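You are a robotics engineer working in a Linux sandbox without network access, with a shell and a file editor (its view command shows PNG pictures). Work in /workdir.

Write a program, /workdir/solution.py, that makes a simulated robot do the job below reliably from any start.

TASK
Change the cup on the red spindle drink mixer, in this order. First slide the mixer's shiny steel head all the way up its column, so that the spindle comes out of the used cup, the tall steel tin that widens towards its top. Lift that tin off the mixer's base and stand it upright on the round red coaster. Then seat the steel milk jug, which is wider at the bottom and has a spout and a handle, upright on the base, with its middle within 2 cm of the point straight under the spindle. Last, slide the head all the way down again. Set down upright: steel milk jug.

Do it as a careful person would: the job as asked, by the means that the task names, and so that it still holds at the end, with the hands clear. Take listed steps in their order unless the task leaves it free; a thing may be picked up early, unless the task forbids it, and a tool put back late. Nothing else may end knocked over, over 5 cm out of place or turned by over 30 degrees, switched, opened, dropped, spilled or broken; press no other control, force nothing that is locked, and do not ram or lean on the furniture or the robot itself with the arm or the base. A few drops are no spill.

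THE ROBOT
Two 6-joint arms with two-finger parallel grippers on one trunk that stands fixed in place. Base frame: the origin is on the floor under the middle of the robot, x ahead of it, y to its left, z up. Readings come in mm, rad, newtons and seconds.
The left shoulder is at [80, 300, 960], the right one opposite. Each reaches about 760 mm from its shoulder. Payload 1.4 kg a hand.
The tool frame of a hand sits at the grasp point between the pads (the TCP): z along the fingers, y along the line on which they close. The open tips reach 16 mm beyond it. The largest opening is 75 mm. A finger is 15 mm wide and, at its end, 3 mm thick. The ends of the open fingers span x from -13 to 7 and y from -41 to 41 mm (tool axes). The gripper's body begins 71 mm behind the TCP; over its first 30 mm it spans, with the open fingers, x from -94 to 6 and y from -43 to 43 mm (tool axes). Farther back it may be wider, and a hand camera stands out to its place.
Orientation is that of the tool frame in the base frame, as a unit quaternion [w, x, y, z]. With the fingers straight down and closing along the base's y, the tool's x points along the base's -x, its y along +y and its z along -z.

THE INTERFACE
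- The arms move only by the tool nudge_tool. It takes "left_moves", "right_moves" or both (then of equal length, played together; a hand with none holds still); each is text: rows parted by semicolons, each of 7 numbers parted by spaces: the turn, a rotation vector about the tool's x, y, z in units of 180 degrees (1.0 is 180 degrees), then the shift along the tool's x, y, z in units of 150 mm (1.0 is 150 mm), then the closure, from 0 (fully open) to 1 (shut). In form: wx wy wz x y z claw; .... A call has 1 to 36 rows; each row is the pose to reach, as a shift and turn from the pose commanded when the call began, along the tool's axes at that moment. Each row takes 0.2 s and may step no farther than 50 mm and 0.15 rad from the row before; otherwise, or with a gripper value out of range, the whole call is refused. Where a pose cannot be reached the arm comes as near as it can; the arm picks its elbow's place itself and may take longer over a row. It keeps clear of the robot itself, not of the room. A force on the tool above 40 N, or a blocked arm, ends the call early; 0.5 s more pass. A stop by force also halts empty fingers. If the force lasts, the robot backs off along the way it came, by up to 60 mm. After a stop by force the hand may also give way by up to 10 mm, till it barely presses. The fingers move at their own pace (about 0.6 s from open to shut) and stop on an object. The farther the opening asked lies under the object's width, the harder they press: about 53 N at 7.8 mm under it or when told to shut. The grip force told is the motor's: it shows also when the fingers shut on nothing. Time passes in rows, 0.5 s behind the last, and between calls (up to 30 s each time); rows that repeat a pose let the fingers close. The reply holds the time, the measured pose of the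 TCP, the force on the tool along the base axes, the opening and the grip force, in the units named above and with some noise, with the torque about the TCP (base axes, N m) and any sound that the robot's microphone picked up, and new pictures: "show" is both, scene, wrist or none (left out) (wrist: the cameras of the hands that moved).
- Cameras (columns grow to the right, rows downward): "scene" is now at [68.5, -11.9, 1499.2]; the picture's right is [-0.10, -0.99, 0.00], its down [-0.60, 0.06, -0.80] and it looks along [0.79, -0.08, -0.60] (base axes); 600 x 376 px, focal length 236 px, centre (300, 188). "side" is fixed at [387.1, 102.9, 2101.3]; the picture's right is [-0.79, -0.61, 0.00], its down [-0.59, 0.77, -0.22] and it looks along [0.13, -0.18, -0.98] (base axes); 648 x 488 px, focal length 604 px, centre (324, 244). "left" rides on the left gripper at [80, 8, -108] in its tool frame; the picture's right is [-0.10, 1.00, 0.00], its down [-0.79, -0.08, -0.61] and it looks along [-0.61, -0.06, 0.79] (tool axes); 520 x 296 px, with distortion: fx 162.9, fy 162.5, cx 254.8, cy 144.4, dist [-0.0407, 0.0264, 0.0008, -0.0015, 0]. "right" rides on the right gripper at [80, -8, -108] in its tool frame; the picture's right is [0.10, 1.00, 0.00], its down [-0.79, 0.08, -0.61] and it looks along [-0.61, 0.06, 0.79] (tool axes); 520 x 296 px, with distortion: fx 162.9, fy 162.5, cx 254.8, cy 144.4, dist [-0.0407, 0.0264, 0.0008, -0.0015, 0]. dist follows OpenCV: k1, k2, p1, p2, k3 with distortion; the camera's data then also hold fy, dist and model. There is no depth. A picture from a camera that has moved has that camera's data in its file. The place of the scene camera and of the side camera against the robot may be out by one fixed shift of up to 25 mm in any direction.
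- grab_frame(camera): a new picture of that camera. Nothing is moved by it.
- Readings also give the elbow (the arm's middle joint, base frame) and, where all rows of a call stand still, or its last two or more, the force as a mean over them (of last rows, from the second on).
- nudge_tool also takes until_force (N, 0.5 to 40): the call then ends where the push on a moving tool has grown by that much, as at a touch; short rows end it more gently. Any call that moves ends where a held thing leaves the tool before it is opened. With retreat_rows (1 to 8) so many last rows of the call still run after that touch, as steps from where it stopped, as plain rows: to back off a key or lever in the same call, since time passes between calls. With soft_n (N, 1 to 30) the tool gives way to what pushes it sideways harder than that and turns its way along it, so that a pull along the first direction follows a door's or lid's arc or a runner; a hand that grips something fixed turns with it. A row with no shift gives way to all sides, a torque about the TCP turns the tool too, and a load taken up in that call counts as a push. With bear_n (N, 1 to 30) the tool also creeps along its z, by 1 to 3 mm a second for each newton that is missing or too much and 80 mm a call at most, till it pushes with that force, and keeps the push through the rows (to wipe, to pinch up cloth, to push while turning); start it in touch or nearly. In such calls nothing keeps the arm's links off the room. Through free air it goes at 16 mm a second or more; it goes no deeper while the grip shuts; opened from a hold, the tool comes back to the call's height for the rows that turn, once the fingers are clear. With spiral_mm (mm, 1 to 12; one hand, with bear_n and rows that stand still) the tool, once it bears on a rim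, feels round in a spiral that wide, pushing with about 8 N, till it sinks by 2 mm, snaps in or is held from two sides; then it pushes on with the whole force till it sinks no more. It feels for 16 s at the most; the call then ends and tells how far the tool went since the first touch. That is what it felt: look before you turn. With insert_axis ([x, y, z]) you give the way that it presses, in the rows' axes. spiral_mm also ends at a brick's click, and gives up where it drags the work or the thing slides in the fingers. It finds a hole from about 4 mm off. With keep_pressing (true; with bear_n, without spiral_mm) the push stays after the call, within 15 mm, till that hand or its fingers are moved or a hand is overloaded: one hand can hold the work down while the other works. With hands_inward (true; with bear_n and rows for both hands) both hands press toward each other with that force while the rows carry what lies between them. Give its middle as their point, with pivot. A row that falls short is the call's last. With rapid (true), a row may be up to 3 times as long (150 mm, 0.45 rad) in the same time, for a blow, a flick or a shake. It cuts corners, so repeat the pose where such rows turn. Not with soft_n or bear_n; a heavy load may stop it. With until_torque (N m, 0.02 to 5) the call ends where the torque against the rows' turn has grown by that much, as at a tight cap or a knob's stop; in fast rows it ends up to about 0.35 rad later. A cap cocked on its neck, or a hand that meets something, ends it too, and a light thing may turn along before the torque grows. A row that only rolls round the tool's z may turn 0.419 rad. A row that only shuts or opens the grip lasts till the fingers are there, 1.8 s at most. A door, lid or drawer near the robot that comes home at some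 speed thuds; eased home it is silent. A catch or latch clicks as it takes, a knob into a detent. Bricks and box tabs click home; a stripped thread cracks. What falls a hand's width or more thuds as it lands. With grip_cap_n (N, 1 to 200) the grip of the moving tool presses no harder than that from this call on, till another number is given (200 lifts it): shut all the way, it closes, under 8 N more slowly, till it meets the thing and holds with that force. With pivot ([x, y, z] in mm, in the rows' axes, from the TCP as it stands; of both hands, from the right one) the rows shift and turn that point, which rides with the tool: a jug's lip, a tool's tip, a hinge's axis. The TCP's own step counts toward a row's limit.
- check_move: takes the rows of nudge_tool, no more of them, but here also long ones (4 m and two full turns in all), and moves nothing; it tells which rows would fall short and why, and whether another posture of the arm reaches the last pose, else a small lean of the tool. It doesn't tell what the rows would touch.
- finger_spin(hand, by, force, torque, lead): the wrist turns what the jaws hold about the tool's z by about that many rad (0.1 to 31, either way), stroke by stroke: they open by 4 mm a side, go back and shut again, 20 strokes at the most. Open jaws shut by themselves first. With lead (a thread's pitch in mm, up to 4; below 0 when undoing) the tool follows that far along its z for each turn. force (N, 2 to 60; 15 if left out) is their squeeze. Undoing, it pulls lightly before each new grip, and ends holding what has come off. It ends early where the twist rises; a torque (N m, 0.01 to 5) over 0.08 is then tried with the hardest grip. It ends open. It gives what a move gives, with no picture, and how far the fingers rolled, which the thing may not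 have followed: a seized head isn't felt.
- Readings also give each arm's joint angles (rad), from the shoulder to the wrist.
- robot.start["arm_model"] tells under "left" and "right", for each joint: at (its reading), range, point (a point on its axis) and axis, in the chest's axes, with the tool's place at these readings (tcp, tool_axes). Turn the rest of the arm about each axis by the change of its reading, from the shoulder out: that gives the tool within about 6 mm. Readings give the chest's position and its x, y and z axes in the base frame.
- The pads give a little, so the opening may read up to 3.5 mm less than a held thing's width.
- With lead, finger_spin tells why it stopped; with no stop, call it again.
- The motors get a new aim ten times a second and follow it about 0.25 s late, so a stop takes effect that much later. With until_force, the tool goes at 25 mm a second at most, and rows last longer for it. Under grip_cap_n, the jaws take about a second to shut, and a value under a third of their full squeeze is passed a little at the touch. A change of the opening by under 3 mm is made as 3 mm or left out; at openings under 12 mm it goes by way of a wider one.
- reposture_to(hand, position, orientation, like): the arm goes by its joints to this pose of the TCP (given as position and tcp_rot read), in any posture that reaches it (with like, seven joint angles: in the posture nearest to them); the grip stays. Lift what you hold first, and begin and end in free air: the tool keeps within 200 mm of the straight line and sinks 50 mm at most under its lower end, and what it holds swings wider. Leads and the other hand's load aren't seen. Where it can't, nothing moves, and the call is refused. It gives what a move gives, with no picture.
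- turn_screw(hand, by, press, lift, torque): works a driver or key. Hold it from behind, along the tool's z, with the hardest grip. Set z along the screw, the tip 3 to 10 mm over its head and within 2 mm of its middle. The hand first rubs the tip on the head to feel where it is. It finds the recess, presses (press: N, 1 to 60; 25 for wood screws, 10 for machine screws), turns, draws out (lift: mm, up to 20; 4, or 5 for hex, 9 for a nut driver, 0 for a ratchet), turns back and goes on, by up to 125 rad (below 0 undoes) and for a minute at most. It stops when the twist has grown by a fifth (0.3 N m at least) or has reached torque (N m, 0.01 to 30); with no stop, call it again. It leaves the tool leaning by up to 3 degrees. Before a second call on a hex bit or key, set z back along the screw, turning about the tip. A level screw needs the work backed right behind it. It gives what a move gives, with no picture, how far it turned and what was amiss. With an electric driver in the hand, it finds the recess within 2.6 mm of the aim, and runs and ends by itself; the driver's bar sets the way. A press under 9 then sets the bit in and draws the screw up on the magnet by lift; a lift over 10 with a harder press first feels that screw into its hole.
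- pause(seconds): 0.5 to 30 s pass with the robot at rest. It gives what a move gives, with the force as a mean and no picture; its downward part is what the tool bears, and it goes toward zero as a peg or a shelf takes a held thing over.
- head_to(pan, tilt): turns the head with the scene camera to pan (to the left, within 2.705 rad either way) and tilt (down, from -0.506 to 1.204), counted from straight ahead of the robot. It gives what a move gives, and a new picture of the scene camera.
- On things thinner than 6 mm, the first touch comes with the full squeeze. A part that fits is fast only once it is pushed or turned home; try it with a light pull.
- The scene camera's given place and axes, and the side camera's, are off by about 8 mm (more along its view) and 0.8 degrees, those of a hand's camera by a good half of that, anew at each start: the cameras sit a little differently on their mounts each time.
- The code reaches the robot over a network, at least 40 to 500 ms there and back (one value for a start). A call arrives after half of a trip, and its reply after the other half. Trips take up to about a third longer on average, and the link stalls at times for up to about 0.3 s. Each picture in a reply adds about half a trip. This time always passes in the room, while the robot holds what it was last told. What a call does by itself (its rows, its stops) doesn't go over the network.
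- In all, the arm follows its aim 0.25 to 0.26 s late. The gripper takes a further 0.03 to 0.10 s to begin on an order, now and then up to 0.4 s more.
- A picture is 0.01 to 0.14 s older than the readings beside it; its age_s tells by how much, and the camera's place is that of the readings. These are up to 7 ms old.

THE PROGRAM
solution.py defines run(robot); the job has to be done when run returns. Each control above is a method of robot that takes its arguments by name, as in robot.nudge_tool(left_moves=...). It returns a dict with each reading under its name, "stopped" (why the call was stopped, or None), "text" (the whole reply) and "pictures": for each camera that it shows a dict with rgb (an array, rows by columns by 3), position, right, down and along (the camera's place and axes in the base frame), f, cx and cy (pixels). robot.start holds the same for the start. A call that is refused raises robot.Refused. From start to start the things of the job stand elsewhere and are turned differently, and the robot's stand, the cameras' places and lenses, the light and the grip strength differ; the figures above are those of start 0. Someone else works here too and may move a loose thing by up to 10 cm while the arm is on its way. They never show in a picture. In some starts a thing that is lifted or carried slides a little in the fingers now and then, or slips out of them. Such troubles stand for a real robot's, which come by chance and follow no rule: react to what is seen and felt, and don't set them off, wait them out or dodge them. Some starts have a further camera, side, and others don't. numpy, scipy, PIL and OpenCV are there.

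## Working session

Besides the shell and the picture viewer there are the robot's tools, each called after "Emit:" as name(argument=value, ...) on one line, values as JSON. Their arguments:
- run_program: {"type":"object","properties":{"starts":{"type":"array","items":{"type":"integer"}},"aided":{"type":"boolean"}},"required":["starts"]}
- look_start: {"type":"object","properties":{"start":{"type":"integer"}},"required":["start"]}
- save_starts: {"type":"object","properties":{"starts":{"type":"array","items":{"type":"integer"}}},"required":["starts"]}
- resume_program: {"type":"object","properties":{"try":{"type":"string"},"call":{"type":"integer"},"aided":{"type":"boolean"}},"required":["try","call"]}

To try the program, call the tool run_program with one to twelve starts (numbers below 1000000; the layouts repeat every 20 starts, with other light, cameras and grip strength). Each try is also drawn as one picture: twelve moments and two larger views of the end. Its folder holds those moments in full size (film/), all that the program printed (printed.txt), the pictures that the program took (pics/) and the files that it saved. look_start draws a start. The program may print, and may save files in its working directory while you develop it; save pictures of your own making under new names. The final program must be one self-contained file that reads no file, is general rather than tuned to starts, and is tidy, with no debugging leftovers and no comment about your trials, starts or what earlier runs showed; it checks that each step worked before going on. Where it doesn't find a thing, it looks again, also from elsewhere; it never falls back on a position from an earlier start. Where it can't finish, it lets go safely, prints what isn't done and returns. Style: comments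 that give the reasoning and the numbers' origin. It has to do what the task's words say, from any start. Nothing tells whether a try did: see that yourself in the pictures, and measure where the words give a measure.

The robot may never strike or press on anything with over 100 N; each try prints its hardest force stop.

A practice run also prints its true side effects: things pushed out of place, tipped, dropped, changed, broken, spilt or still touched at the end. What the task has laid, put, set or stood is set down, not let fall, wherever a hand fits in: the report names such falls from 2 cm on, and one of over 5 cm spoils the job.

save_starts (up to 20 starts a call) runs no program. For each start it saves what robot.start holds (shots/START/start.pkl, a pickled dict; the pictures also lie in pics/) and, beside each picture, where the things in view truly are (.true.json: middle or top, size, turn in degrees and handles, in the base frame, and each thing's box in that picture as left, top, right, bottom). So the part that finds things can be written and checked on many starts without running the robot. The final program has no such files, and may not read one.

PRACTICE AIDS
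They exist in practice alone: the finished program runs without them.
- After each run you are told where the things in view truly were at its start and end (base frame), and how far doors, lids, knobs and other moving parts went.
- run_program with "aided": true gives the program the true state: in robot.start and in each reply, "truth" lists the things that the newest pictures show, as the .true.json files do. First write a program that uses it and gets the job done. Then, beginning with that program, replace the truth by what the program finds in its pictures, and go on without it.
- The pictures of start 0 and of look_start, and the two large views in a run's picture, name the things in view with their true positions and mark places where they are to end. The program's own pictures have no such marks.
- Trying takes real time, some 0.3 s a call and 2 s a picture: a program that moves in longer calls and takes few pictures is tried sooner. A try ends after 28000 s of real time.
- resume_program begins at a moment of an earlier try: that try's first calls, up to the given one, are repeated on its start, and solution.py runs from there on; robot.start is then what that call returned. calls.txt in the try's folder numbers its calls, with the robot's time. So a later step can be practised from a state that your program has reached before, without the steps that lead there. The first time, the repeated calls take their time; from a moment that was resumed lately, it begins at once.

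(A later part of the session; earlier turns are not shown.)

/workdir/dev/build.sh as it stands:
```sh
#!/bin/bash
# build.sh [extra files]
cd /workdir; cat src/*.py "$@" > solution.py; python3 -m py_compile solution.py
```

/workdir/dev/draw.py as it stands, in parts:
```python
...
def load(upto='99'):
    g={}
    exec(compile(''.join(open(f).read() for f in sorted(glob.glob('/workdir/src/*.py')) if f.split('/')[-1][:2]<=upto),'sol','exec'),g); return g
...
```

```bash
cd /workdir; dev/build.sh; cat > dev/f1.py <<'E'
import pickle,glob,numpy as np
np.set_printoptions(precision=1,suppress=True,linewidth=200)
rows=[]
for d in sorted(glob.glob('runs/015_start*')):
    try: R=pickle.load(open(d+'/trials.pkl','rb'))
    except Exception as e: print(d,e); continue
    for t in R:
        def rel(a,b):
            if a not in t or b not in t: return np.full(3,np.nan)
            d=t[a]['p']-t[b]['p']; c,s=np.cos(np.radians(t['yaw'])),np.sin(np.radians(t['yaw']))
            return np.array([c*d[0]+s*d[1],-s*d[0]+c*d[1],d[2]])
        g=lambda a,k: t[a][k] if a in t else np.nan
        print(d[-2:],'%2d'%t['k'],'f%4d dz%3d cap%4d'%(t['fwd'],t['dz'],t['cap']),'h%4.0f'%(g('start','yaw')-t['yaw']),'on',rel('on','start')[:2],'shut',rel('shut','on'),'t%4.1f'%g('shut','tilt'),'op%4.1f'%g('shut','op'),'F%3.0f'%g('shut','f'),'| lift t%4.1f dy%4.0f op%4.1f'%(g('lift','tilt'),g('lift','yaw')-g('start','yaw'),g('lift','op')),'| ab t%4.1f'%g('above','tilt'),'end',(t['end']['p']-t['home'])[:2],t.get('trouble','')[:40],t.get('trouble2','')[:30])
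E
python3 dev/f1.py
```

```text
40  0 f -12 dz  3 cap 200 h -30 on [0. 0.] shut [ 4.1 -1.  -1. ] t 2.0 op11.4 F 53 | lift t 9.0 dy -11 op 7.8 | ab t10.0 end [14.1 -4.3]  
40  1 f -13 dz  6 cap 200 h -30 on [-0.1 -0.2] shut [ 3.7  0.7 -1. ] t 4.0 op11.0 F 53 | lift t10.0 dy -11 op 7.7 | ab t11.0 end [21.8 -2.1]  
40  2 f -11 dz  4 cap  22 h -28 on [0. 0.] shut [-1.   1.4  0. ] t 0.0 op17.5 F 20 | lift t 9.0 dy -12 op 8.6 | ab t nan end [ 21.6 -32.9] the right arm was stopped: stopped in ro 
40  3 f  -1 dz -1 cap  22 h -49 on [ 7.7 -3.2] shut [ 5.3 -2.4  0. ] t 0.0 op13.7 F 19 | lift t 6.0 dy -11 op 7.6 | ab t 7.0 end [22.1 -1.3]  
40  4 f -16 dz  3 cap  22 h nan on [nan nan] shut [nan nan nan] t nan op nan Fnan | lift t nan dy nan op nan | ab t nan end [ 51.1 -70.3] the right hand's camera doesn't show the 
40  5 f -12 dz  5 cap  22 h -18 on [0. 0.] shut [-2.1  0.3  0. ] t 0.0 op15.4 F 19 | lift t10.0 dy -16 op 6.5 | ab t12.0 end [16.4  6.6]  
40  6 f  -9 dz  1 cap  22 h -23 on [0. 0.] shut [0.1 0.7 0. ] t 0.0 op18.0 F 19 | lift t 8.0 dy -15 op 8.2 | ab t 8.0 end [20.  -0.7]  
40  7 f -17 dz  4 cap 200 h -25 on [-0.4 -0.9] shut [-1.4  1.9  0. ] t 1.0 op12.0 F 53 | lift t 7.0 dy -10 op 6.6 | ab t 9.0 end [21.   2.1]  
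40  8 f  -9 dz  6 cap  22 h -18 on [2.2 0.5] shut [-0.1 -0.7  0. ] t 0.0 op23.8 F 19 | lift t10.0 dy -23 op 8.6 | ab t12.0 end [27.4  4.6]  
40  9 f  -3 dz  0 cap 200 h -27 on [ 2.1 -0.2] shut [31.3 12.1 -6. ] t17.0 op 7.6 F 53 | lift t21.0 dy -27 op 5.5 | ab t22.0 end [19.1 24.4]  
40 10 f  -4 dz  4 cap  22 h -21 on [ 9.3 -0.1] shut [2.5 1.2 0. ] t 1.0 op21.6 F 21 | lift t 6.0 dy -23 op 6.0 | ab t 8.0 end [20.  17.9]  
40 11 f  -3 dz  1 cap 200 h -13 on [ 2.  -0.3] shut [24.8  8.  -5. ] t12.0 op 8.2 F 53 | lift t15.0 dy -23 op 6.6 | ab t16.0 end [24.4  4.6]  
40 12 f  -4 dz  3 cap 200 h -23 on [5.1 0.1] shut [29.5  7.  -6. ] t17.0 op 7.6 F 53 | lift t23.0 dy -30 op 5.3 | ab t nan end [ 30.5 -51.2] the right arm was stopped: stopped in ro 
40 13 f  -8 dz  3 cap  22 h -91 on [ 2.5 -1.5] shut [ 3.3 -2.4  1. ] t 1.0 op13.2 F 19 | lift t 9.0 dy -16 op 8.0 | ab t10.0 end [24.6 -1.1]  
40 14 f  -3 dz  4 cap  22 h -64 on [ 6.8 -2.4] shut [ 7.  -0.3  1. ] t 2.0 op 9.5 F 21 | lift t11.0 dy -33 op 5.9 | ab t11.0 end [22.4  3.8]  
40 15 f  -9 dz  2 cap  22 h -63 on [0. 0.] shut [-4.1 -1.8  0. ] t 0.0 op 9.8 F 26 | lift t 5.0 dy   3 op 7.2 | ab t 6.0 end [ 7.2 -8.8]  
40 16 f  -3 dz  1 cap  22 h -26 on [0. 0.] shut [ 2.6 -2.1 -1. ] t 2.0 op 7.0 F 31 | lift t 3.0 dy  -5 op 6.0 | ab t 3.0 end [-2.7 -4.7]  
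40 17 f  -5 dz -3 cap  22 h -22 on [0. 0.] shut [-1.8 -3.6  0. ] t 1.0 op 6.5 F 21 | lift t nan dy nan op nan | ab t nan end [  1.7 -15.3] the right arm was stopped: stopped in ro 
42  0 f -12 dz -2 cap 200 h -30 on [0. 0.] shut [ 3.2 -6.6 -1. ] t 2.0 op 6.2 F 51 | lift t 2.0 dy  -3 op 5.8 | ab t 3.0 end [-1.8 -5.5]  
42  1 f  -2 dz  6 cap  22 h -19 on [0. 0.] shut [ 1.8 -1.8  0. ] t 1.0 op15.3 F 20 | lift t 9.0 dy -16 op 6.9 | ab t10.0 end [ 2.4 -7.4]  
42  2 f  -1 dz  4 cap 200 h -23 on [0. 0.] shut [14.4 -1.6 -3. ] t 7.0 op 8.2 F 51 | lift t 6.0 dy -15 op 7.7 | ab t 8.0 end [-1.9 -4.1]  
42  3 f -16 dz  2 cap 200 h -26 on [0. 0.] shut [-2.4 -0.6  0. ] t 1.0 op 9.2 F 51 | lift t14.0 dy  -7 op 5.0 | ab t15.0 end [10.2 -8.8]  
42  4 f  -3 dz  3 cap 200 h -25 on [0. 0.] shut [10.8 -0.8 -2. ] t 5.0 op 9.5 F 52 | lift t 8.0 dy -14 op 7.5 | ab t 9.0 end [ 3.  -7.6]  
42  5 f  -9 dz  2 cap 200 h -23 on [0. 0.] shut [ 6.1 -3.5 -1. ] t 4.0 op 9.1 F 51 | lift t 7.0 dy -12 op 6.5 | ab t 8.0 end [10.  -0.1]  
42  6 f  -5 dz  0 cap  22 h -29 on [0. 0.] shut [ 3.1 -4.4  0. ] t 0.0 op 9.5 F 26 | lift t 5.0 dy  -6 op 6.7 | ab t 6.0 end [ 4.1 -2.6]  
42  7 f  -8 dz  4 cap  22 h -22 on [0. 0.] shut [-3.2  0.1  0. ] t 0.0 op12.6 F 17 | lift t 8.0 dy -12 op 6.3 | ab t 9.0 end [-1.7 -8.7]  
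42  8 f  -2 dz  3 cap 200 h -22 on [0. 0.] shut [16.7  1.6 -3. ] t 8.0 op 8.4 F 51 | lift t 9.0 dy -16 op 7.2 | ab t10.0 end [  3.4 -11.4]  
42  9 f -11 dz  5 cap 200 h -23 on [0. 0.] shut [-1.4 -1.3  0. ] t 1.0 op11.3 F 51 | lift t 9.0 dy -11 op 6.4 | ab t10.0 end [ 6.  -8.6]  
42 10 f -11 dz  5 cap  22 h -21 on [-0.4 -0.9] shut [-1.5 -1.   0. ] t 1.0 op13.1 F 18 | lift t11.0 dy -13 op 6.6 | ab t12.0 end [ 3.5 -7.1]  
42 11 f  -2 dz  2 cap  22 h -26 on [0. 0.] shut [ 5.8 -3.2  0. ] t 1.0 op12.0 F 21 | lift t 7.0 dy -13 op 8.2 | ab t 9.0 end [ 4.1 -7.6]  
42 12 f -11 dz -3 cap 200 h -20 on [0. 0.] shut [ 1.4 -2.5  0. ] t 1.0 op 8.8 F 51 | lift t11.0 dy  -9 op 5.4 | ab t12.0 end [ 5. -3.]  
42 13 f  -5 dz  6 cap  22 h -18 on [-0.3 -1. ] shut [ 0.7 -1.   0. ] t 1.0 op15.1 F 18 | lift t11.0 dy -18 op 6.8 | ab t12.0 end [  2.2 -13.2]  
42 14 f -15 dz  2 cap  22 h -20 on [-0.2 -1. ] shut [-4.1  0.8  0. ] t 0.0 op11.2 F 19 | lift t14.0 dy  -7 op 5.5 | ab t16.0 end [ 9.2 -6.2]  
42 15 f   1 dz -2 cap 200 h -20 on [ 2.5 -2.3] shut [18.5  0.1 -2. ] t 6.0 op 6.4 F 51 | lift t 7.0 dy -14 op 6.2 | ab t 7.0 end [ 4.  -4.4]  
42 16 f  -8 dz -2 cap  22 h -20 on [0. 0.] shut [ 0.3 -2.2  0. ] t 0.0 op 9.3 F 30 | lift t 1.0 dy   0 op 9.3 | ab t 1.0 end [-11.9  -2.6]  
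42 17 f   1 dz -4 cap 200 h -22 on [ 3.4 -2.4] shut [17.8 -2.5 -1. ] t 5.0 op 6.6 F 51 | lift t 5.0 dy -13 op 6.4 | ab t 5.0 end [ 1.1 -5.1]  
43  0 f -17 dz -3 cap 200 h -21 on [0. 0.] shut [-3.4 -0.8  0. ] t 0.0 op 5.9 F 52 | lift t 1.0 dy   6 op 5.9 | ab t 0.0 end [-14.   -7.7]  
43  1 f  -4 dz  0 cap 200 h -15 on [0. 0.] shut [ 8.1 -2.  -1. ] t 2.0 op 8.6 F 52 | lift t 6.0 dy -19 op 6.2 | ab t 7.0 end [10.   0.4]  
43  2 f  -1 dz  7 cap  22 h -18 on [ 0.9 -0.3] shut [ 2.  -3.3  0. ] t 0.0 op17.2 F 21 | lift t 6.0 dy -18 op 7.0 | ab t 7.0 end [-5.  -5.7]  
43  3 f  -2 dz  3 cap 200 h -15 on [0. 0.] shut [14.3  2.  -3. ] t 7.0 op 7.8 F 52 | lift t10.0 dy -18 op 5.9 | ab t10.0 end [-1.  -4.6]  
43  4 f -11 dz  6 cap  22 h -19 on [0. 0.] shut [-4.2 -0.2  0. ] t 0.0 op12.1 F 19 | lift t11.0 dy  -7 op 6.6 | ab t11.0 end [-6.  -4.7]  
43  5 f   0 dz  1 cap 200 h -25 on [ 0.8 -0.7] shut [ 8.3 -3.8 -1. ] t 2.0 op 9.0 F 52 | lift t 8.0 dy -12 op 6.6 | ab t 8.0 end [ 5.1 -2.4]  
43  6 f   1 dz -1 cap 200 h -19 on [0. 0.] shut [14.   1.9 -1. ] t 4.0 op 7.4 F 52 | lift t 5.0 dy -16 op 6.6 | ab t 5.0 end [-1.9 -2.6]  
43  7 f -14 dz  3 cap 200 h -18 on [0. 0.] shut [-2.7  2.   0. ] t 0.0 op 9.0 F 52 | lift t 4.0 dy   0 op 7.0 | ab t 4.0 end [-3.9 -8.4]  
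43  8 f  -2 dz  6 cap 200 h -22 on [ 2.6 -1.6] shut [11.2 -2.2 -2. ] t 6.0 op 9.4 F 52 | lift t 9.0 dy -16 op 7.0 | ab t10.0 end [  5.1 -10.4]  
43  9 f -11 dz  1 cap 200 h -16 on [0. 0.] shut [-2.1 -0.4  0. ] t 0.0 op10.5 F 52 | lift t 6.0 dy  -3 op 7.4 | ab t 7.0 end [ -4.9 -13.7]  
43 10 f  -7 dz  5 cap 200 h -22 on [0. 0.] shut [ 4.4 -4.2 -1. ] t 2.0 op 9.4 F 52 | lift t 6.0 dy -13 op 6.6 | ab t 6.0 end [ -6.7 -13.3]  
43 11 f -15 dz  4 cap  22 h -22 on [0. 0.] shut [-3.5 -0.5  0. ] t 0.0 op11.3 F 19 | lift t10.0 dy -10 op 5.9 | ab t 9.0 end [-3.9 -6.6]  
43 12 f -15 dz  2 cap  22 h -15 on [0. 0.] shut [-4.9  1.4  0. ] t 1.0 op 9.0 F 27 | lift t 3.0 dy   2 op 6.6 | ab t 5.0 end [-5.  -2.6]  
43 13 f  -1 dz  3 cap  22 h -28 on [ 1.7 -1. ] shut [ 4.8 -5.6  0. ] t 0.0 op11.3 F 20 | lift t 8.0 dy -11 op 7.4 | ab t 8.0 end [-0.9 -4.6]  
43 14 f -15 dz  1 cap  22 h -16 on [0. 0.] shut [-4.   0.5  0. ] t 0.0 op 9.4 F 26 | lift t 4.0 dy   2 op 7.0 | ab t 4.0 end [-3.  -0.3]  
43 15 f  -3 dz  5 cap 200 h -25 on [ 0.9 -0.4] shut [ 6.6 -4.8 -1. ] t 2.0 op10.5 F 52 | lift t 7.0 dy -14 op 7.4 | ab t 8.0 end [  1.1 -10.9]  
43 16 f   0 dz  4 cap 200 h -19 on [0.4 0.9] shut [24.   1.1 -5. ] t13.0 op 6.6 F 52 | lift t11.0 dy -16 op 6.6 | ab t11.0 end [-2.   0.4]  
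43 17 f -13 dz  0 cap  22 h -22 on [0. 0.] shut [-2.   0.1  0. ] t 0.0 op 9.4 F 24 | lift t11.0 dy  -6 op 5.5 | ab t10.0 end [-3.  -2.6]  
46  0 f -16 dz  6 cap  22 h -26 on [-0.4 -0.9] shut [-7.3  0.4  0. ] t 1.0 op 8.5 F 25 | lift t12.0 dy   0 op 5.2 | ab t14.0 end [  3.5 -10.1]  
46  1 f  -2 dz  2 cap 200 h -24 on [0. 0.] shut [ 5.2 -0.8 -1. ] t 2.0 op 7.8 F 56 | lift t 6.0 dy  -9 op 5.9 | ab t 6.0 end [ 2.  -0.6]  
46  2 f -10 dz  4 cap  22 h -20 on [0. 0.] shut [-4.9  0.7  0. ] t 0.0 op 8.9 F 24 | lift t 5.0 dy   3 op 6.7 | ab t 5.0 end [5.1 3.4]  
46  3 f  -5 dz  6 cap  22 h -16 on [0. 0.] shut [-1.4 -2.  -1. ] t 2.0 op11.1 F 22 | lift t12.0 dy -10 op 6.7 | ab t13.0 end [ 2.3 -9.7]  
46  4 f -15 dz -1 cap  22 h -27 on [0. 0.] shut [-6.7 -0.3  0. ] t 0.0 op 6.7 F 26 | lift t 6.0 dy   5 op 5.5 | ab t 7.0 end [ -6.9 -13.3]  
46  5 f   0 dz -1 cap  22 h -24 on [0. 0.] shut [ 3.4 -3.1  0. ] t 0.0 op 9.2 F 28 | lift t 5.0 dy -11 op 6.3 | ab t 6.0 end [6.  1.4]  
46  6 f -11 dz -4 cap 200 h -24 on [0. 0.] shut [-3.8  0.8 -1. ] t 1.0 op 4.8 F 56 | lift t 3.0 dy   3 op 4.4 | ab t 4.0 end [ 0.1 -1.1]  
46  7 f  -7 dz -3 cap  22 h -17 on [0. 0.] shut [-1.4 -1.6  0. ] t 0.0 op 6.3 F 32 | lift t 4.0 dy  -1 op 5.9 | ab t 4.0 end [-0.9 -3.4]  
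46  8 f  -4 dz  1 cap 200 h -22 on [0. 0.] shut [-0.  -2.2  0. ] t 1.0 op 8.5 F 56 | lift t 8.0 dy -10 op 5.5 | ab t 8.0 end [-0.8 -6.8]  
46  9 f -13 dz -2 cap 200 h -29 on [0. 0.] shut [-4.5  2.5  0. ] t 1.0 op 5.2 F 56 | lift t 5.0 dy   7 op 4.4 | ab t 5.0 end [-2.7 -4.9]  
46 10 f -17 dz  5 cap  22 h -21 on [-1.   0.2] shut [-7.4  0.2 -1. ] t 3.0 op 6.7 F 28 | lift t 3.0 dy   9 op 6.3 | ab t 5.0 end [ 2.4 -0.6]  
46 11 f  -7 dz -2 cap 200 h -24 on [0. 0.] shut [ 0.4 -2.8  0. ] t 1.0 op 5.2 F 56 | lift t 1.0 dy  -1 op 4.4 | ab t 1.0 end [0.  1.7]  
46 12 f  -5 dz -1 cap  22 h -30 on [0. 0.] shut [-1.1 -3.7  0. ] t 1.0 op 6.7 F 34 | lift t 2.0 dy  -3 op 5.9 | ab t 3.0 end [ 0.  -3.6]  
46 13 f  -1 dz  7 cap  22 h -22 on [0. 0.] shut [-1.8 -1.7  0. ] t 0.0 op12.2 F 19 | lift t 8.0 dy -12 op 6.7 | ab t 9.0 end [-1.9 -4.6]  
46 14 f  -1 dz  0 cap  22 h -24 on [0. 0.] shut [ 2.6 -2.1  0. ] t 1.0 op 8.1 F 32 | lift t 5.0 dy -10 op 6.3 | ab t 5.0 end [-3. -3.]  
46 15 f -10 dz  4 cap  22 h -13 on [-0.2 -1. ] shut [-5.  -0.4  0. ] t 0.0 op 8.9 F 33 | lift t 4.0 dy   2 op 6.3 | ab t 5.0 end [ 0.  -7.7]  
46 16 f  -9 dz  3 cap  22 h -29 on [0. 0.] shut [-4.7 -0.5  0. ] t 1.0 op 8.9 F 32 | lift t 6.0 dy  -4 op 5.9 | ab t 7.0 end [ -4.  -11.3]  
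46 17 f -14 dz  5 cap  22 h -29 on [0. 0.] shut [-6.4  2.2  0. ] t 0.0 op 7.8 F 37 | lift t 8.0 dy   3 op 5.5 | ab t 9.0 end [-7.9 -2.3]  
49  0 f  -4 dz -2 cap 200 h -25 on [0. 0.] shut [10.5 -1.7 -1. ] t 2.0 op 6.2 F 52 | lift t 2.0 dy -10 op 6.2 | ab t 2.0 end [ 4.1 -2.7]  
49  1 f   1 dz  0 cap 200 h -25 on [ 0.9 -0.5] shut [13.2  0.6 -1. ] t 2.0 op 7.1 F 51 | lift t 1.0 dy -12 op 7.1 | ab t 2.0 end [-4.   0.4]  
49  2 f  -6 dz  3 cap  22 h -29 on [0. 0.] shut [-0.8 -1.4  0. ] t 0.0 op10.2 F 25 | lift t 6.0 dy  -6 op 6.8 | ab t 6.0 end [ 1.1 -1.9]  
49  3 f -11 dz  3 cap  22 h -22 on [0. 0.] shut [-3.1  0.2  0. ] t 0.0 op10.8 F 23 | lift t nan dy nan op nan | ab t nan end [16. -1.] the right arm was stopped: stopped in ro 
49  4 f  -5 dz  5 cap  22 h -26 on [0. 0.] shut [ 1.6 -1.3  0. ] t 0.0 op12.1 F 19 | lift t 7.0 dy -11 op 7.8 | ab t 6.0 end [ 0.  -5.8]  
49  5 f -12 dz -4 cap 200 h -21 on [0. 0.] shut [-0.6  1.1  0. ] t 0.0 op 7.4 F 52 | lift t 6.0 dy  -6 op 5.3 | ab t 7.0 end [ 2.2 -2.8]  
49  6 f  -2 dz  1 cap 200 h -17 on [0. 0.] shut [ 5.1 -0.5 -1. ] t 2.0 op 9.0 F 52 | lift t 7.0 dy -15 op 5.9 | ab t 8.0 end [-1.  -3.8]  
49  7 f  -8 dz  1 cap 200 h -29 on [0. 0.] shut [ 2.  -0.6  0. ] t 1.0 op 7.4 F 52 | lift t 2.0 dy  -6 op 6.5 | ab t 7.0 end [-3.9 -7.7]  
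49  8 f -11 dz  6 cap 200 h -14 on [0. 0.] shut [-3.4  1.3  0. ] t 1.0 op10.8 F 52 | lift t 7.0 dy   0 op 7.4 | ab t11.0 end [-6.  -5.4]  
49  9 f  -8 dz  5 cap  22 h -27 on [0. 0.] shut [-1.9  0.8  0. ] t 0.0 op10.8 F 21 | lift t 6.0 dy  -7 op 6.8 | ab t 7.0 end [4.  0.2]  
49 10 f  -9 dz -2 cap 200 h -23 on [0. 0.] shut [-1.3 -0.6  0. ] t 1.0 op 9.0 F 52 | lift t 1.0 dy   3 op 9.0 | ab t 1.0 end [-0.9 -1.1]  
49 11 f  -7 dz -2 cap 200 h -27 on [0. 0.] shut [ 5.2 -1.2  0. ] t 2.0 op 6.8 F 52 | lift t 3.0 dy  -8 op 6.5 | ab t 3.0 end [16.   0.7]  
49 12 f  -5 dz  5 cap  22 h -26 on [0. 0.] shut [-1.5 -0.7  0. ] t 0.0 op11.5 F 21 | lift t 9.0 dy -15 op 9.3 | ab t nan end [  3.2 -62.8] the right arm was stopped: stopped in ro 
49 13 f   0 dz -1 cap  22 h -29 on [ 0.8 -0.6] shut [ 4.8 -3.5  0. ] t 0.0 op 9.6 F 24 | lift t 5.0 dy  -7 op 6.8 | ab t 5.0 end [0.2 0.2]  
49 14 f -11 dz -2 cap  22 h -16 on [0. 0.] shut [1.3 0.5 0. ] t 0.0 op 7.4 F 40 | lift t 2.0 dy  -2 op 6.8 | ab t 2.0 end [-7.  -4.2]  
49 15 f  -3 dz -3 cap 200 h -17 on [0. 0.] shut [12.8 -0.6 -1. ] t 3.0 op 6.5 F 52 | lift t 4.0 dy -14 op 5.9 | ab t 5.0 end [3.3 1.1]  
49 16 f   0 dz  3 cap 200 h -21 on [0. 0.] shut [16.7  3.8 -3. ] t 9.0 op 7.8 F 52 | lift t10.0 dy -14 op 6.8 | ab t11.0 end [ 3.1 -4.7]  
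49 17 f -13 dz -1 cap  22 h -22 on [0. 0.] shut [-2.6  1.   0. ] t 0.0 op 7.1 F 25 | lift t 2.0 dy   3 op 6.5 | ab t 4.0 end [-4.   0.1]  
57  0 f   0 dz  3 cap  22 h -17 on [nan nan] shut [nan nan nan] t nan op nan Fnan | lift t nan dy nan op nan | ab t nan end [-1.  -0.4] the right hand is held up 24 mm from its 
57  1 f  -1 dz  1 cap 200 h -22 on [19.7  4.4] shut [21.4  3.2 -4. ] t11.0 op10.1 F 52 | lift t10.0 dy -21 op 9.0 | ab t10.0 end [22.  16.4]  
57  2 f -11 dz  3 cap  22 h -25 on [10.8  3.4] shut [3.1 3.9 0. ] t 0.0 op19.2 F 18 | lift t16.0 dy -29 op 6.0 | ab t16.0 end [26.2 25.8]  
57  3 f  -8 dz -1 cap  22 h -21 on [9.8 2.9] shut [4.5 5.2 0. ] t 0.0 op16.8 F 20 | lift t nan dy nan op nan | ab t nan end [64.7 49.7] the right arm was stopped: stopped in ro 
57  4 f  -7 dz  3 cap 200 h -77 on [ 8.7 -1.2] shut [13.1  7.7 -1. ] t 4.0 op10.0 F 51 | lift t 8.0 dy -27 op 6.2 | ab t12.0 end [23.6 15.9]  
57  5 f  -9 dz  2 cap  22 h -64 on [nan nan] shut [nan nan nan] t nan op nan Fnan | lift t nan dy nan op nan | ab t nan end [28.7 16.3] the right hand is held up 11 mm from its 
57  6 f  -6 dz  0 cap 200 h -73 on [ 1.5 -0. ] shut [13.3  3.1  0. ] t 3.0 op 8.9 F 51 | lift t nan dy nan op nan | ab t nan end [50.6 18.6] the right arm was stopped: stopped in ro 
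57  7 f  -7 dz  0 cap 200 h-113 on [0. 0.] shut [ 8.9  0.6 -2. ] t 4.0 op10.6 F 51 | lift t12.0 dy -16 op 7.2 | ab t12.0 end [14.9  0.7]  
57  8 f  -6 dz  1 cap 200 h -89 on [0. 0.] shut [12.7  4.2 -1. ] t 6.0 op 7.4 F 51 | lift t 7.0 dy -13 op 6.6 | ab t 7.0 end [ 6.3 -0.1]  
57  9 f -10 dz  4 cap  22 h -53 on [0. 0.] shut [-0.5  1.3  0. ] t 0.0 op13.4 F 20 | lift t 8.0 dy  -6 op 7.4 | ab t11.0 end [ 5.1 -0.6]  
57 10 f -14 dz  0 cap 200 h -20 on [ 0.9 -0.5] shut [-2.  4.  0.] t 2.0 op10.4 F 51 | lift t 4.0 dy   4 op 8.3 | ab t18.0 end [  3.1 -12. ]  
57 11 f -10 dz  6 cap  22 h -40 on [0. 0.] shut [-1.3  0.5  0. ] t 0.0 op13.4 F 19 | lift t 9.0 dy -16 op 6.2 | ab t10.0 end [10.  -9.2]  
57 12 f -14 dz  0 cap 200 h -18 on [0. 0.] shut [-3.1  3.7  0. ] t 0.0 op 8.6 F 51 | lift t 4.0 dy   4 op 6.7 | ab t 5.0 end [8. 8.]  
57 13 f  -7 dz  1 cap 200 h -18 on [0. 0.] shut [17.5  1.  -3. ] t 9.0 op 7.2 F 51 | lift t 9.0 dy -16 op 6.2 | ab t10.0 end [  6.  -13.1]  
57 14 f  -9 dz -2 cap  22 h -23 on [0. 0.] shut [ 2.7 -1.3  0. ] t 0.0 op 7.8 F 32 | lift t 4.0 dy  -7 op 6.2 | ab t 6.0 end [0.2 1.8]  
57 15 f  -6 dz  4 cap 200 h -20 on [-0.1 -0.3] shut [12.   1.4 -2. ] t 6.0 op 8.6 F 50 | lift t 9.0 dy -14 op 6.5 | ab t10.0 end [ 4.1 -6.9]  
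57 16 f -12 dz  5 cap 200 h -16 on [-0.4 -0.9] shut [-2.7  0.7  1. ] t 1.0 op12.2 F 51 | lift t13.0 dy  -5 op 7.3 | ab t14.0 end [  4.6 -12. ]  
57 17 f -14 dz  5 cap 200 h -36 on [0. 0.] shut [-2.7 -0.8  0. ] t 1.0 op 9.6 F 51 | lift t 7.0 dy   0 op 6.8 | ab t13.0 end [ 11.3 -13.9]  
```

```bash
cd /workdir; for s in 40 49 57; do echo == $s; grep -n '!! call' runs/015_start$s/dbg.txt | cut -c1-260; done; grep -n 'MOVED' runs/015_start57/dbg.txt | cut -c1-200 | head; grep -n 'MOVED' runs/015_start40/dbg.txt | cut -c1-200 | head -20
```

```text
== 40
44:135.7  78 !! call nudge_tool stopped in row 6 (right hand): the held thing left the tool; the commanded pose is now the measured one []
184:546.2 315 !! call nudge_tool stopped in row 8 (right hand): the held thing left the tool; the commanded pose is now the measured one []
255:763.2 444 !! call nudge_tool stopped in row 8 (right hand): the held thing left the tool; the commanded pose is now the measured one []
== 49
58:151.6  96 !! call nudge_tool stopped in row 3 (right hand): the held thing left the tool; the commanded pose is now the measured one []
189:509.5 326 !! call nudge_tool stopped in row 13 (right hand): the held thing left the tool; the commanded pose is now the measured one []
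== 57
55:157.3  91 !! call nudge_tool stopped in row 5 (right hand): the held thing left the tool; the commanded pose is now the measured one []
91:278.2 167 !! call nudge_tool stopped in row 2 (right hand): the held thing left the tool; the commanded pose is now the measured one []
13: 36.2  18 !! MOVED steel milk jug [-12.  -4.  -3.] yaw -2.0 tilt 0 L [-313.   407.4  150.2] R [-46.4 -23.3 107.2]
31: 88.6  50 !! MOVED mixing tin [-4.  4. -3.] yaw -2.0 tilt 0 L [-321.5  571.6  121.2] R [-28.2 154.2  66.6]
32: 88.6  50 !! MOVED drink mixer [-7.  3. -2.] yaw -91.0 tilt 0 L [-359.5  571.6   -8.8] R [-66.2 154.2 -63.4]
46:139.0  80 !! MOVED mixing tin [-10. -19.   0.] yaw 6.0 tilt 0 L [-318.4  568.6  124.5] R [-50.3 123.8  43.7]
47:139.0  80 !! MOVED drink mixer [ -9. -14.   0.] yaw -83.0 tilt 0 L [-352.4  568.6   -6.5] R [-84.3 123.8 -87.3]
76:229.2 136 !! MOVED mixing tin [ -5. -12.   0.] yaw 11.0 tilt 0 L [-308.5  588.7  124.3] R [-36.  135.5  61.6]
77:229.2 136 !! MOVED drink mixer [-4. -9.  0.] yaw -79.0 tilt 0 L [-342.5  584.7   -6.7] R [-70.  131.5 -69.4]
109:334.2 200 !! MOVED mixing tin [-1. -6.  0.] yaw 13.0 tilt 0 L [-303.5  600.7  124.3] R [-35.4 138.4  62.3]
43:135.7  78 !! MOVED steel milk jug [-14. -40. -19.] yaw -39.0 tilt 0 L [-267.5  310.6  134.8] R [-65.7 -69.2  85. ]
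63:189.4 108 !! MOVED steel milk jug [ 20. -48.   0.] yaw -6.0 tilt 0 L [-257.5  310.6  153.8] R [-44.3 -32.4 126.3]
64:189.4 109 !! MOVED steel milk jug [  9. -21.   0.] yaw -6.0 tilt 0 L [-576.  -21. -955.] R [-576.  -21. -955.]
84:241.1 139 !! MOVED steel milk jug [ 5.  0. -7.] yaw -13.0 tilt 0 L [-246.5  304.6  146.8] R [-87.2 -52.4 125.4]
130:385.8 222 !! MOVED steel milk jug [ 4. -1. -5.] yaw -13.0 tilt 0 L [-258.5  305.5  148.8] R [-74.1 -56.6 127.7]
145:424.8 244 !! MOVED steel milk jug [  9.   9. -11.] yaw -5.0 tilt 0 L [-245.5  293.5  142.8] R [-50.  -80.6 114.9]
183:546.2 315 !! MOVED steel milk jug [-42. -77. -28.] yaw -81.0 tilt 0 L [-294.5  297.5  125.8] R [-79.6 -75.2  76.9]
254:763.2 444 !! MOVED steel milk jug [ 5. -9. -1.] yaw -17.0 tilt 0 L [-231.5  318.5  152.8] R [-20.6 -18.3 107.9]
```

```bash
cd /workdir; ls runs/015_start57 runs/015_start57/film; sed -n 1,22p runs/015_start57/dbg.txt | cut -c1-220
```

```text
runs/015_start57:
calls.txt
dbg.txt
ev.pkl
film
film.png
log.pkl
pics
printed.txt
solution.py
trials.pkl

runs/015_start57/film:
00_0s.png
01_36s.png
02_73s.png
03_98s.png
04_139s.png
05_201s.png
06_279s.png
07_388s.png
08_535s.png
09_627s.png
10_736s.png
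11_836s.png
  9.6   5   find tin 0 [ 626.5 -194.5  920. ] yaw 0 0.33 err [-1.2 -2.6  0. ] T[ 620. -190.  920.] tilt 0 yaw 0.0
  9.6   5   find jug 0 [583.  -30.5 900. ] yaw 182 0.45 err [-9.7  1.4  0. ] T[585. -30. 900.] tilt 0 yaw 0.0
  9.6   5   find coaster 0 [518.  158.5 905. ] yaw 0 0.38 err [-7.7  4.4  0. ] T[518. 156. 905.] tilt 0 yaw 23.0
  9.6   5 SURVEY frame [ 7.7 -1.9  0. ] yaw 0.0 lift 0 tin [ 626.5 -194.5] e[-1.2 -2.6] jug [583.  -30.5] e[-9.7  1.4] coaster [518.  158.5] e[-7.7  4.4] jugyaw 182 off 369.3 171.9
 15.5   7   disp ['jug'] [  8.1  11.  -12.3] 0.28
 15.5   7   align right shift [  8.1  11.  -12.3] bend [-1.4  1.4  1.7] true shift [  6.1  10.5 -12.3]
 15.5   7 TRIAL 0 {'pitch': 25, 'fwd': 0, 'dz': 3, 'cap': 22} 16.597143774775997
 19.1   9   disp ['jug'] [-0.5  9.   4.5] 0.26
 19.1   9   find jug 110 [601.7 -13.9 900. ] yaw -3 0.29 err [ 9. 18.  0.] T[585. -30. 900.] tilt 0 yaw 0.0
 19.1   9   align right shift [ 7.6 20.1 -7.8] bend [-1.7  1.8  0.5] true shift [15.4 18.1 -7.8]
 19.1   9   hover foot [529.9 -54.  967.5] op 75.0 trim [0. 0. 0.] T[585. -30. 900.] tilt 0 yaw 0.0
 33.1  17   grip 28.0 28.4 0.1 T[ 620. -190.  920.] tilt 0 yaw 0.0 T[596.  -26.7 891. ] tilt 11 yaw -1.0
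 36.2  18 !! MOVED steel milk jug [-12.  -4.  -3.] yaw -2.0 tilt 0 L [-313.   407.4  150.2] R [-46.4 -23.3 107.2]
 36.2  18   let_go foot [537.3 -45.9 968. ] op 28.4 trim [0. 0. 0.] T[584.  -30.4 900. ] tilt 0 yaw -2.0
 37.4  19 TRIAL 1 {'pitch': 25, 'fwd': -1, 'dz': 1, 'cap': 200} 19.91888191750537
 39.0  21   disp ['jug'] [-2.7  2.4 -2.9] 0.25
 39.0  21   align right shift [  4.9  22.5 -10.7] bend [-1.8  1.9  2. ] true shift [ 12.7  20.6 -10.7]
 39.0  21   hover foot [532.1 -38.9 977.1] op 75.0 trim [0. 0. 0.] T[584.  -30.4 900. ] tilt 0 yaw -2.0
 52.9  30   grip 0 10.1 51.5 T[ 620. -190.  920.] tilt 0 yaw 0.0 T[619.1  -9.3 896. ] tilt 11 yaw -21.0
 60.6  35   check_hold foot [602.  -22.5 914.8] op 9.0 trim [1.5 4.8 3.1] T[615.3  -7.7 904. ] tilt 10 yaw -23.0
 66.7  37   check_hold foot [587.7 -29.  923.8] op 9.0 trim [ 0.7 -1.7 -3.6] T[607.2 -12.5 917. ] tilt 12 yaw 9.0
 66.7  38   HANG [  7.    1.2  -2.    1.5  -9.  -50.9] bend [-1.8 -0.8  0.2] handle -0 T[607.2 -12.5 917. ] tilt 12 yaw 9.0
```

```bash
cd /workdir; cat > dev/f2.py <<'E'
import pickle,sys,numpy as np
np.set_printoptions(precision=1,suppress=True,linewidth=200)
for d,ks in (('40',(78,315,444)),('49',(96,326)),('57',(91,167))):
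    L=pickle.load(open(f'runs/015_start{d}/log.pkl','rb'))
    for k in ks:
        print('==',d,k)
        for r in L[k-3:k+2]:
            j=[t for t in r.get('truth') or [] if t['name']=='steel milk jug']
            print('  %.1f'%r['time_s'],r['control'][:5],np.array(r['right_position']),'op',r['right_opening'],'F',r['right_gripper_force'],j and (j[0]['centre'],j[0]['tilt'],j[0]['yaw']),(r.get('stopped') or '')[:60])
E
python3 dev/f2.py
```

```text
== 40 78
  132.1 nudge [ 537.    53.6 1033.7] op 8.6 F 19.1 ([562.0, 65.0, 962.0], 8, -30.0) 
  133.4 nudge [ 539.3   56.1 1044.9] op 8.6 F 19.4 ([566.0, 69.0, 974.0], 9, -30.0) 
  135.7 nudge [ 500.3   -0.2 1059. ] op 0.0 F 19.8 ([552.0, 29.0, 955.0], 0, -39.0) stopped in row 6 (right hand): the held thing left the tool;
  136.9 nudge [ 500.3   -0.2 1059.1] op 0.0 F 19.6 ([552.0, 29.0, 955.0], 0, -39.0) 
  138.7 nudge [ 500.1    0.1 1059.1] op 28.0 F 0.1 ([552.0, 29.0, 955.0], 0, -39.0) 
== 40 315
  542.1 nudge [ 550.9   59.7 1036.2] op 5.3 F 53.0 ([588.0, 74.0, 971.0], 22, -43.0) 
  543.5 nudge [ 554.7   67.5 1047.8] op 5.3 F 52.8 ([593.0, 82.0, 983.0], 23, -43.0) 
  546.2 nudge [ 513.4    6.8 1059.9] op 0.0 F 36.6 ([551.0, 5.0, 955.0], 0, -81.0) stopped in row 8 (right hand): the held thing left the tool;
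  547.4 nudge [ 513.4    6.8 1059.9] op 0.0 F 36.7 ([551.0, 5.0, 955.0], 0, -81.0) 
  549.2 nudge [ 513.4    6.8 1060. ] op 28.0 F 0.0 ([551.0, 5.0, 955.0], 0, -81.0) 
== 40 444
  759.5 nudge [ 506.4   40.4 1032.7] op 6.6 F 20.9 ([530.0, 61.0, 956.0], 1, -9.0) 
  761.0 nudge [ 506.4   40.4 1032.7] op 6.5 F 20.7 ([530.0, 61.0, 956.0], 1, -9.0) 
  763.2 nudge [ 509.4   42.7 1063.9] op 0.8 F 0.1 ([535.0, 52.0, 955.0], 0, -17.0) stopped in row 8 (right hand): the held thing left the tool;
  764.4 nudge [ 509.    42.5 1062.3] op 0.8 F 0.1 ([535.0, 52.0, 955.0], 0, -17.0) 
  766.2 nudge [ 508.7   42.2 1061.8] op 27.8 F 0.1 ([535.0, 52.0, 955.0], 0, -17.0) 
== 49 96
  147.9 nudge [ 568.7  -58.  1025.6] op 10.8 F 22.8 ([575.0, -35.0, 955.0], 0, 12.0) 
  150.2 nudge [ 567.7  -60.3 1031.4] op 9.0 F 27.9 ([576.0, -37.0, 958.0], 2, 8.0) 
  151.6 nudge [ 575.2  -57.5 1070.6] op 0.0 F 34.3 ([593.0, -36.0, 955.0], 0, 0.0) stopped in row 3 (right hand): the held thing left the tool;
  152.7 nudge [ 574.3  -57.1 1069.1] op 0.0 F 34.1 ([593.0, -36.0, 955.0], 0, 0.0) 
  154.4 nudge [ 574.2  -57.4 1068.8] op 27.9 F 0.0 ([593.0, -36.0, 955.0], 0, 0.0) 
== 49 326
  504.9 nudge [ 582.8  -54.3 1033.2] op 6.8 F 30.8 ([597.0, -34.0, 961.0], 5, -7.0) 
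  506.2 nudge [ 588.   -51.6 1051.4] op 9.3 F 0.6 ([611.0, -38.0, 963.0], 9, -14.0) 
  509.5 nudge [ 560.1  -91.6 1081.1] op 0.0 F 39.7 ([580.0, -95.0, 955.0], 0, 10.0) stopped in row 13 (right hand): the held thing left the tool
  510.6 nudge [ 560.   -91.1 1081.6] op 0.0 F 39.8 ([580.0, -95.0, 955.0], 0, 10.0) 
  512.2 nudge [ 560.1  -91.4 1081.5] op 27.9 F 0.1 ([580.0, -95.0, 955.0], 0, 10.0) 
== 57 91
  153.7 nudge [ 638.5  -12.3 1006.7] op 16.9 F 17.9 ([641.0, 4.0, 955.0], 0, -20.0) 
  155.2 nudge [ 638.6  -12.3 1006.7] op 16.8 F 20.2 ([641.0, 4.0, 955.0], 0, -20.0) 
  157.3 nudge [ 640.8  -11.4 1027.1] op 2.3 F 21.2 ([653.0, 3.0, 956.0], 1, -68.0) stopped in row 5 (right hand): the held thing left the tool;
  158.6 nudge [ 641.7  -10.6 1025.7] op 2.5 F 22.0 ([654.0, 4.0, 955.0], 0, -68.0) 
  159.8 nudge [ 642.9  -10.4 1025.3] op 2.5 F 22.4 ([656.0, 5.0, 955.0], 0, -68.0) 
== 57 167
  275.3 nudge [ 625.2  -39.9 1019.1] op 5.8 F 50.7 ([628.0, -28.0, 959.0], 6, -90.0) 
  276.7 nudge [ 627.6  -35.7 1027.5] op 5.8 F 50.3 ([632.0, -25.0, 967.0], 7, -89.0) 
  278.2 nudge [ 633.   -32.2 1039.6] op 0.0 F 39.5 ([632.0, -27.0, 955.0], 0, -103.0) stopped in row 2 (right hand): the held thing left the tool;
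  279.4 nudge [ 632.5  -33.1 1037.9] op 0.0 F 38.7 ([632.0, -27.0, 955.0], 0, -103.0) 
  281.3 nudge [ 632.4  -32.6 1038.1] op 28.0 F 0.0 ([632.0, -27.0, 955.0], 0, -103.0) 
```

```bash
cd /workdir; for s in 36 40 42; do echo == $s; grep -E 'stroke|SLID|!! call|TROUBLE' runs/014_start$s/dbg.txt | cut -c1-150 | head -34; done; cat > dev/f3.py <<'E'
import pickle,glob,numpy as np
np.set_printoptions(precision=1,suppress=True,linewidth=200)
H=[]
for d in sorted(glob.glob('runs/015_start*')):
    R=pickle.load(open(d+'/trials.pkl','rb'))
    for t in R:
        if 'hang' in t and -13<=t['fwd']<=-5 and t['dz']<=1:
            h=t['hang'].copy(); h[5]-=t['start']['yaw']-t['yaw']
            print(d[-2:],t['k'],t['fwd'],t['dz'],t['cap'],h,'true tilt',t['carry']['tilt'],'pred-true',t['pred']-t['above']['p'],'end',(t['end']['p']-t['home'])[:2]); H.append(h)
print(np.median(H,0),np.std(H,0))
E
python3 dev/f3.py
```

```text
== 36
 39.3  15   stroke z 1279.3 49.3 mixer [ 720. -240.  920.] 0 -90.0
 47.2  16   stroke z 1325.9 96.3 mixer [ 720. -240.  920.] 0 -90.0
 55.2  17   stroke z 1334.2 104.4 mixer [ 720. -240.  920.] 0 -90.0
 63.1  18   stroke z 1345.1 115.3 mixer [ 720. -240.  920.] 0 -90.0
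 71.1  19   stroke z 1349.8 120.0 mixer [ 720. -240.  920.] 0 -90.0
 79.0  20   stroke z 1349.9 120.0 mixer [ 720. -240.  920.] 0 -90.0
 84.6  21 !! call nudge_tool stopped in row 25 (right hand): the force on the tool passed its limit at 40 N (the readings are from after the stop); th
 89.8  24 !! TROUBLE in run the right arm was stopped: stopped in row 25 (right hand): the force on the tool passed its limit at 40 N (the readings ar
 96.1  27 !! call reposture_to None []
122.3  38   stroke z 1350.3 119.8 mixer [ 720. -240.  920.] 0 -90.0
130.4  39   stroke z 1349.9 120.0 mixer [ 720. -240.  920.] 0 -90.0
135.6  40 !! call nudge_tool stopped in row 23 (right hand): the force on the tool passed its limit at 40 N (the readings are from after the stop); th
140.6  43 !! TROUBLE in run the right arm was stopped: stopped in row 23 (right hand): the force on the tool passed its limit at 40 N (the readings ar
146.9  46 !! call reposture_to None []
173.2  57   stroke z 1349.0 119.5 mixer [ 720. -240.  920.] 0 -90.0
181.2  58   stroke z 1349.7 120.0 mixer [ 720. -240.  920.] 0 -90.0
186.0  59 !! call nudge_tool stopped in row 21 (right hand): the force on the tool passed its limit at 40 N (the readings are from after the stop); th
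191.1  62 !! TROUBLE in run the right arm was stopped: stopped in row 21 (right hand): the force on the tool passed its limit at 40 N (the readings ar
197.3  65 !! call reposture_to None []
227.7  79   stroke z 1347.7 117.4 mixer [ 720. -240.  920.] 0 -90.0
235.7  80   stroke z 1350.0 120.0 mixer [ 720. -240.  920.] 0 -90.0
243.7  81   stroke z 1349.9 120.0 mixer [ 720. -240.  920.] 0 -90.0
251.6  82   stroke z 1350.3 120.0 mixer [ 720. -240.  920.] 0 -90.0
256.6  85 SLID True 130 119.9
== 40
 40.6  15   stroke z 1288.4 41.1 mixer [ 670. -140.  920.] 0 -90.0
 48.7  16   stroke z 1329.6 82.5 mixer [ 670. -140.  920.] 0 -90.0
 57.0  17   stroke z 1339.0 91.9 mixer [ 670. -140.  920.] 0 -90.0
 65.0  18   stroke z 1340.6 93.7 mixer [ 670. -140.  920.] 0 -90.0
 73.0  19   stroke z 1342.6 95.7 mixer [ 670. -140.  920.] 0 -90.0
 81.1  20   stroke z 1346.2 98.9 mixer [ 670. -140.  920.] 0 -90.0
 89.1  21   stroke z 1348.2 101.5 mixer [ 670. -140.  920.] 0 -90.0
 97.1  22   stroke z 1351.5 104.4 mixer [ 670. -140.  920.] 0 -90.0
105.2  23   stroke z 1355.0 108.1 mixer [ 670. -140.  920.] 0 -90.0
113.2  24   stroke z 1358.2 111.2 mixer [ 670. -140.  920.] 0 -90.0
121.3  25   stroke z 1360.2 113.4 mixer [ 670. -140.  920.] 0 -90.0
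129.4  26   stroke z 1363.1 116.5 mixer [ 670. -140.  920.] 0 -90.0
134.8  29 !! TROUBLE in run the mixer's head stopped 116 mm up its column
167.4  41   stroke z 1365.3 118.2 mixer [ 670. -140.  920.] 0 -90.0
175.7  42   stroke z 1367.1 120.0 mixer [ 670. -140.  920.] 0 -90.0
183.7  43   stroke z 1366.9 120.0 mixer [ 670. -140.  920.] 0 -90.0
191.7  44   stroke z 1367.0 120.0 mixer [ 670. -140.  920.] 0 -90.0
197.2  47 SLID True 124 119.9
224.4  59 !! TROUBLE in align the right hand's camera doesn't show the tin where it stood
413.1 154 !! call nudge_tool stopped in row 7 (right hand): the held thing left the tool; the commanded pose is now the measured one []
413.1 154 !! TROUBLE in pinch the right arm was stopped: stopped in row 7 (right hand): the held thing left the tool; the commanded pose is now the me
425.1 160 !! call reposture_to None []
534.7 209   stroke z 1310.3 62.5 mixer [ 670. -140.  920.] 0 -90.0
542.8 210   stroke z 1256.3 8.2 mixer [ 670. -140.  920.] 0 -90.0
550.9 211 !! call nudge_tool None ['heard: thud']
550.9 211   stroke z 1247.8 -0.0 mixer [ 670. -140.  920.] 0 -90.0
558.9 212   stroke z 1246.8 -0.0 mixer [ 670. -140.  920.] 0 -90.0
567.0 213   stroke z 1246.8 -0.0 mixer [ 670. -140.  920.] 0 -90.0
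572.4 216 SLID False 1 -0.0
== 42
 41.8  16   stroke z 1289.9 47.8 mixer [ 620. -190.  920.] 0 -90.0
 49.9  17   stroke z 1334.9 92.9 mixer [ 620. -190.  920.] 0 -90.0
 58.0  18   stroke z 1340.2 98.4 mixer [ 620. -190.  920.] 0 -90.0
 66.0  19   stroke z 1345.0 103.1 mixer [ 620. -190.  920.] 0 -90.0
 74.0  20   stroke z 1349.2 107.4 mixer [ 620. -190.  920.] 0 -90.0
 82.0  21   stroke z 1355.8 114.3 mixer [ 620. -190.  920.] 0 -90.0
 90.1  22   stroke z 1361.8 120.0 mixer [ 620. -190.  920.] 0 -90.0
 98.1  23   stroke z 1361.8 120.0 mixer [ 620. -190.  920.] 0 -90.0
106.1  24   stroke z 1362.2 120.0 mixer [ 620. -190.  920.] 0 -90.0
111.6  27 SLID True 120 119.9
390.4 169   stroke z 1297.3 54.4 mixer [ 620. -190.  920.] 0 -90.0
398.5 170   stroke z 1243.8 0.9 mixer [ 620. -190.  920.] 0 -90.0
406.5 171   stroke z 1242.2 -0.0 mixer [ 620. -190.  920.] 0 -90.0
414.5 172   stroke z 1242.4 -0.0 mixer [ 620. -190.  920.] 0 -90.0
422.6 173   stroke z 1242.4 -0.0 mixer [ 620. -190.  920.] 0 -90.0
427.9 176 SLID False 4 -0.0
40 6 -9 1 22 [  2.5   3.8   3.    0.8  -8.  -26. ] true tilt 9 pred-true [-4.6  6.2 11.7] end [20.  -0.7]
42 0 -12 -2 200 [ 1.5  1.  -2.   1.8 -6.5 -2. ] true tilt 2 pred-true [ 7.6  9.5 -0.3] end [-1.8 -5.5]
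42 6 -5 0 22 [  7.   -0.5  -3.    1.8  -7.5 -21. ] true tilt 5 pred-true [6.3 5.7 0.3] end [ 4.1 -2.6]
42 12 -11 -3 200 [  9.5   2.5  -0.5  -0.2 -10.5 -13. ] true tilt 13 pred-true [8.3 6.6 4.5] end [ 5. -3.]
42 16 -8 -2 22 [  2.    2.2  -7.   -0.5 -10.   -0. ] true tilt 1 pred-true [ 16.    6.7 -12.2] end [-11.9  -2.6]
43 9 -11 1 200 [  7.5  -1.2  -2.    3.  -10.5   3. ] true tilt 6 pred-true [16.3 15.5  3.1] end [ -4.9 -13.7]
43 17 -13 0 22 [  7.   -2.   -4.   -0.8 -11.   -6. ] true tilt 11 pred-true [13.2  8.2  4.2] end [-3.  -2.6]
46 6 -11 -4 200 [ 3.   0.5 -2.   2.8 -6.  -7. ] true tilt 3 pred-true [9.4 5.4 0. ] end [ 0.1 -1.1]
46 7 -7 -3 22 [ 2.   2.2  0.  -0.5 -6.5 -6. ] true tilt 5 pred-true [ 8.1  7.  -1.8] end [-0.9 -3.4]
46 9 -13 -2 200 [ 4.   2.  -3.   1.8 -5.  -9. ] true tilt 5 pred-true [8.6 7.3 1.5] end [-2.7 -4.9]
46 11 -7 -2 200 [ 2.5  1.2 -5.5  0.8 -4.  -1. ] true tilt 2 pred-true [ 8.4  3.3 -3. ] end [0.  1.7]
46 12 -5 -1 22 [ 0.5 -0.2 -2.5  1.2 -5.5 -6. ] true tilt 3 pred-true [ 4.   6.5 -3.3] end [ 0.  -3.6]
49 5 -12 -4 200 [  4.    0.   -3.    3.8  -9.  -12. ] true tilt 8 pred-true [8.2 7.8 0.4] end [ 2.2 -2.8]
49 7 -8 1 200 [  5.5   1.2  -4.5   2.  -11.   -8. ] true tilt 7 pred-true [10.1 13.   3.5] end [-3.9 -7.7]
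49 10 -9 -2 200 [ 1.   1.5  4.   1.  -3.  -0. ] true tilt 1 pred-true [5.8 3.  1. ] end [-0.9 -1.1]
49 11 -7 -2 200 [  1.    0.8  -2.    0.8  -4.  -12. ] true tilt 5 pred-true [-3.9  5.4 -3.7] end [16.   0.7]
49 14 -11 -2 22 [ 1.  1.  1.  2. -6. -6.] true tilt 1 pred-true [8.7 5.5 1.7] end [-7.  -4.2]
49 17 -13 -1 22 [ 1.5  2.5  0.   0.  -6.5 -3. ] true tilt 3 pred-true [12.2  2.3  0.8] end [-4.   0.1]
57 7 -7 0 200 [ 7.5  3.2 -3.5 -0.8 -9.  -6. ] true tilt 15 pred-true [-2.2  7.2  7.6] end [14.9  0.7]
57 8 -6 1 200 [  5.    1.8  -4.5   1.5 -10.  -16. ] true tilt 9 pred-true [-2.8  8.   0.9] end [ 6.3 -0.1]
57 13 -7 1 200 [  4.5   2.2  -4.5  -0.2 -12.5 -14. ] true tilt 11 pred-true [ 4.6 16.6  3.7] end [  6.  -13.1]
57 14 -9 -2 22 [ 6.   0.2 -6.   1.2 -8.5 -8. ] true tilt 4 pred-true [10.1  1.  -1.3] end [0.2 1.8]
[ 3.5  1.2 -2.8  1.1 -7.8 -6.5] [2.6 1.4 2.7 1.2 2.6 6.8]
```

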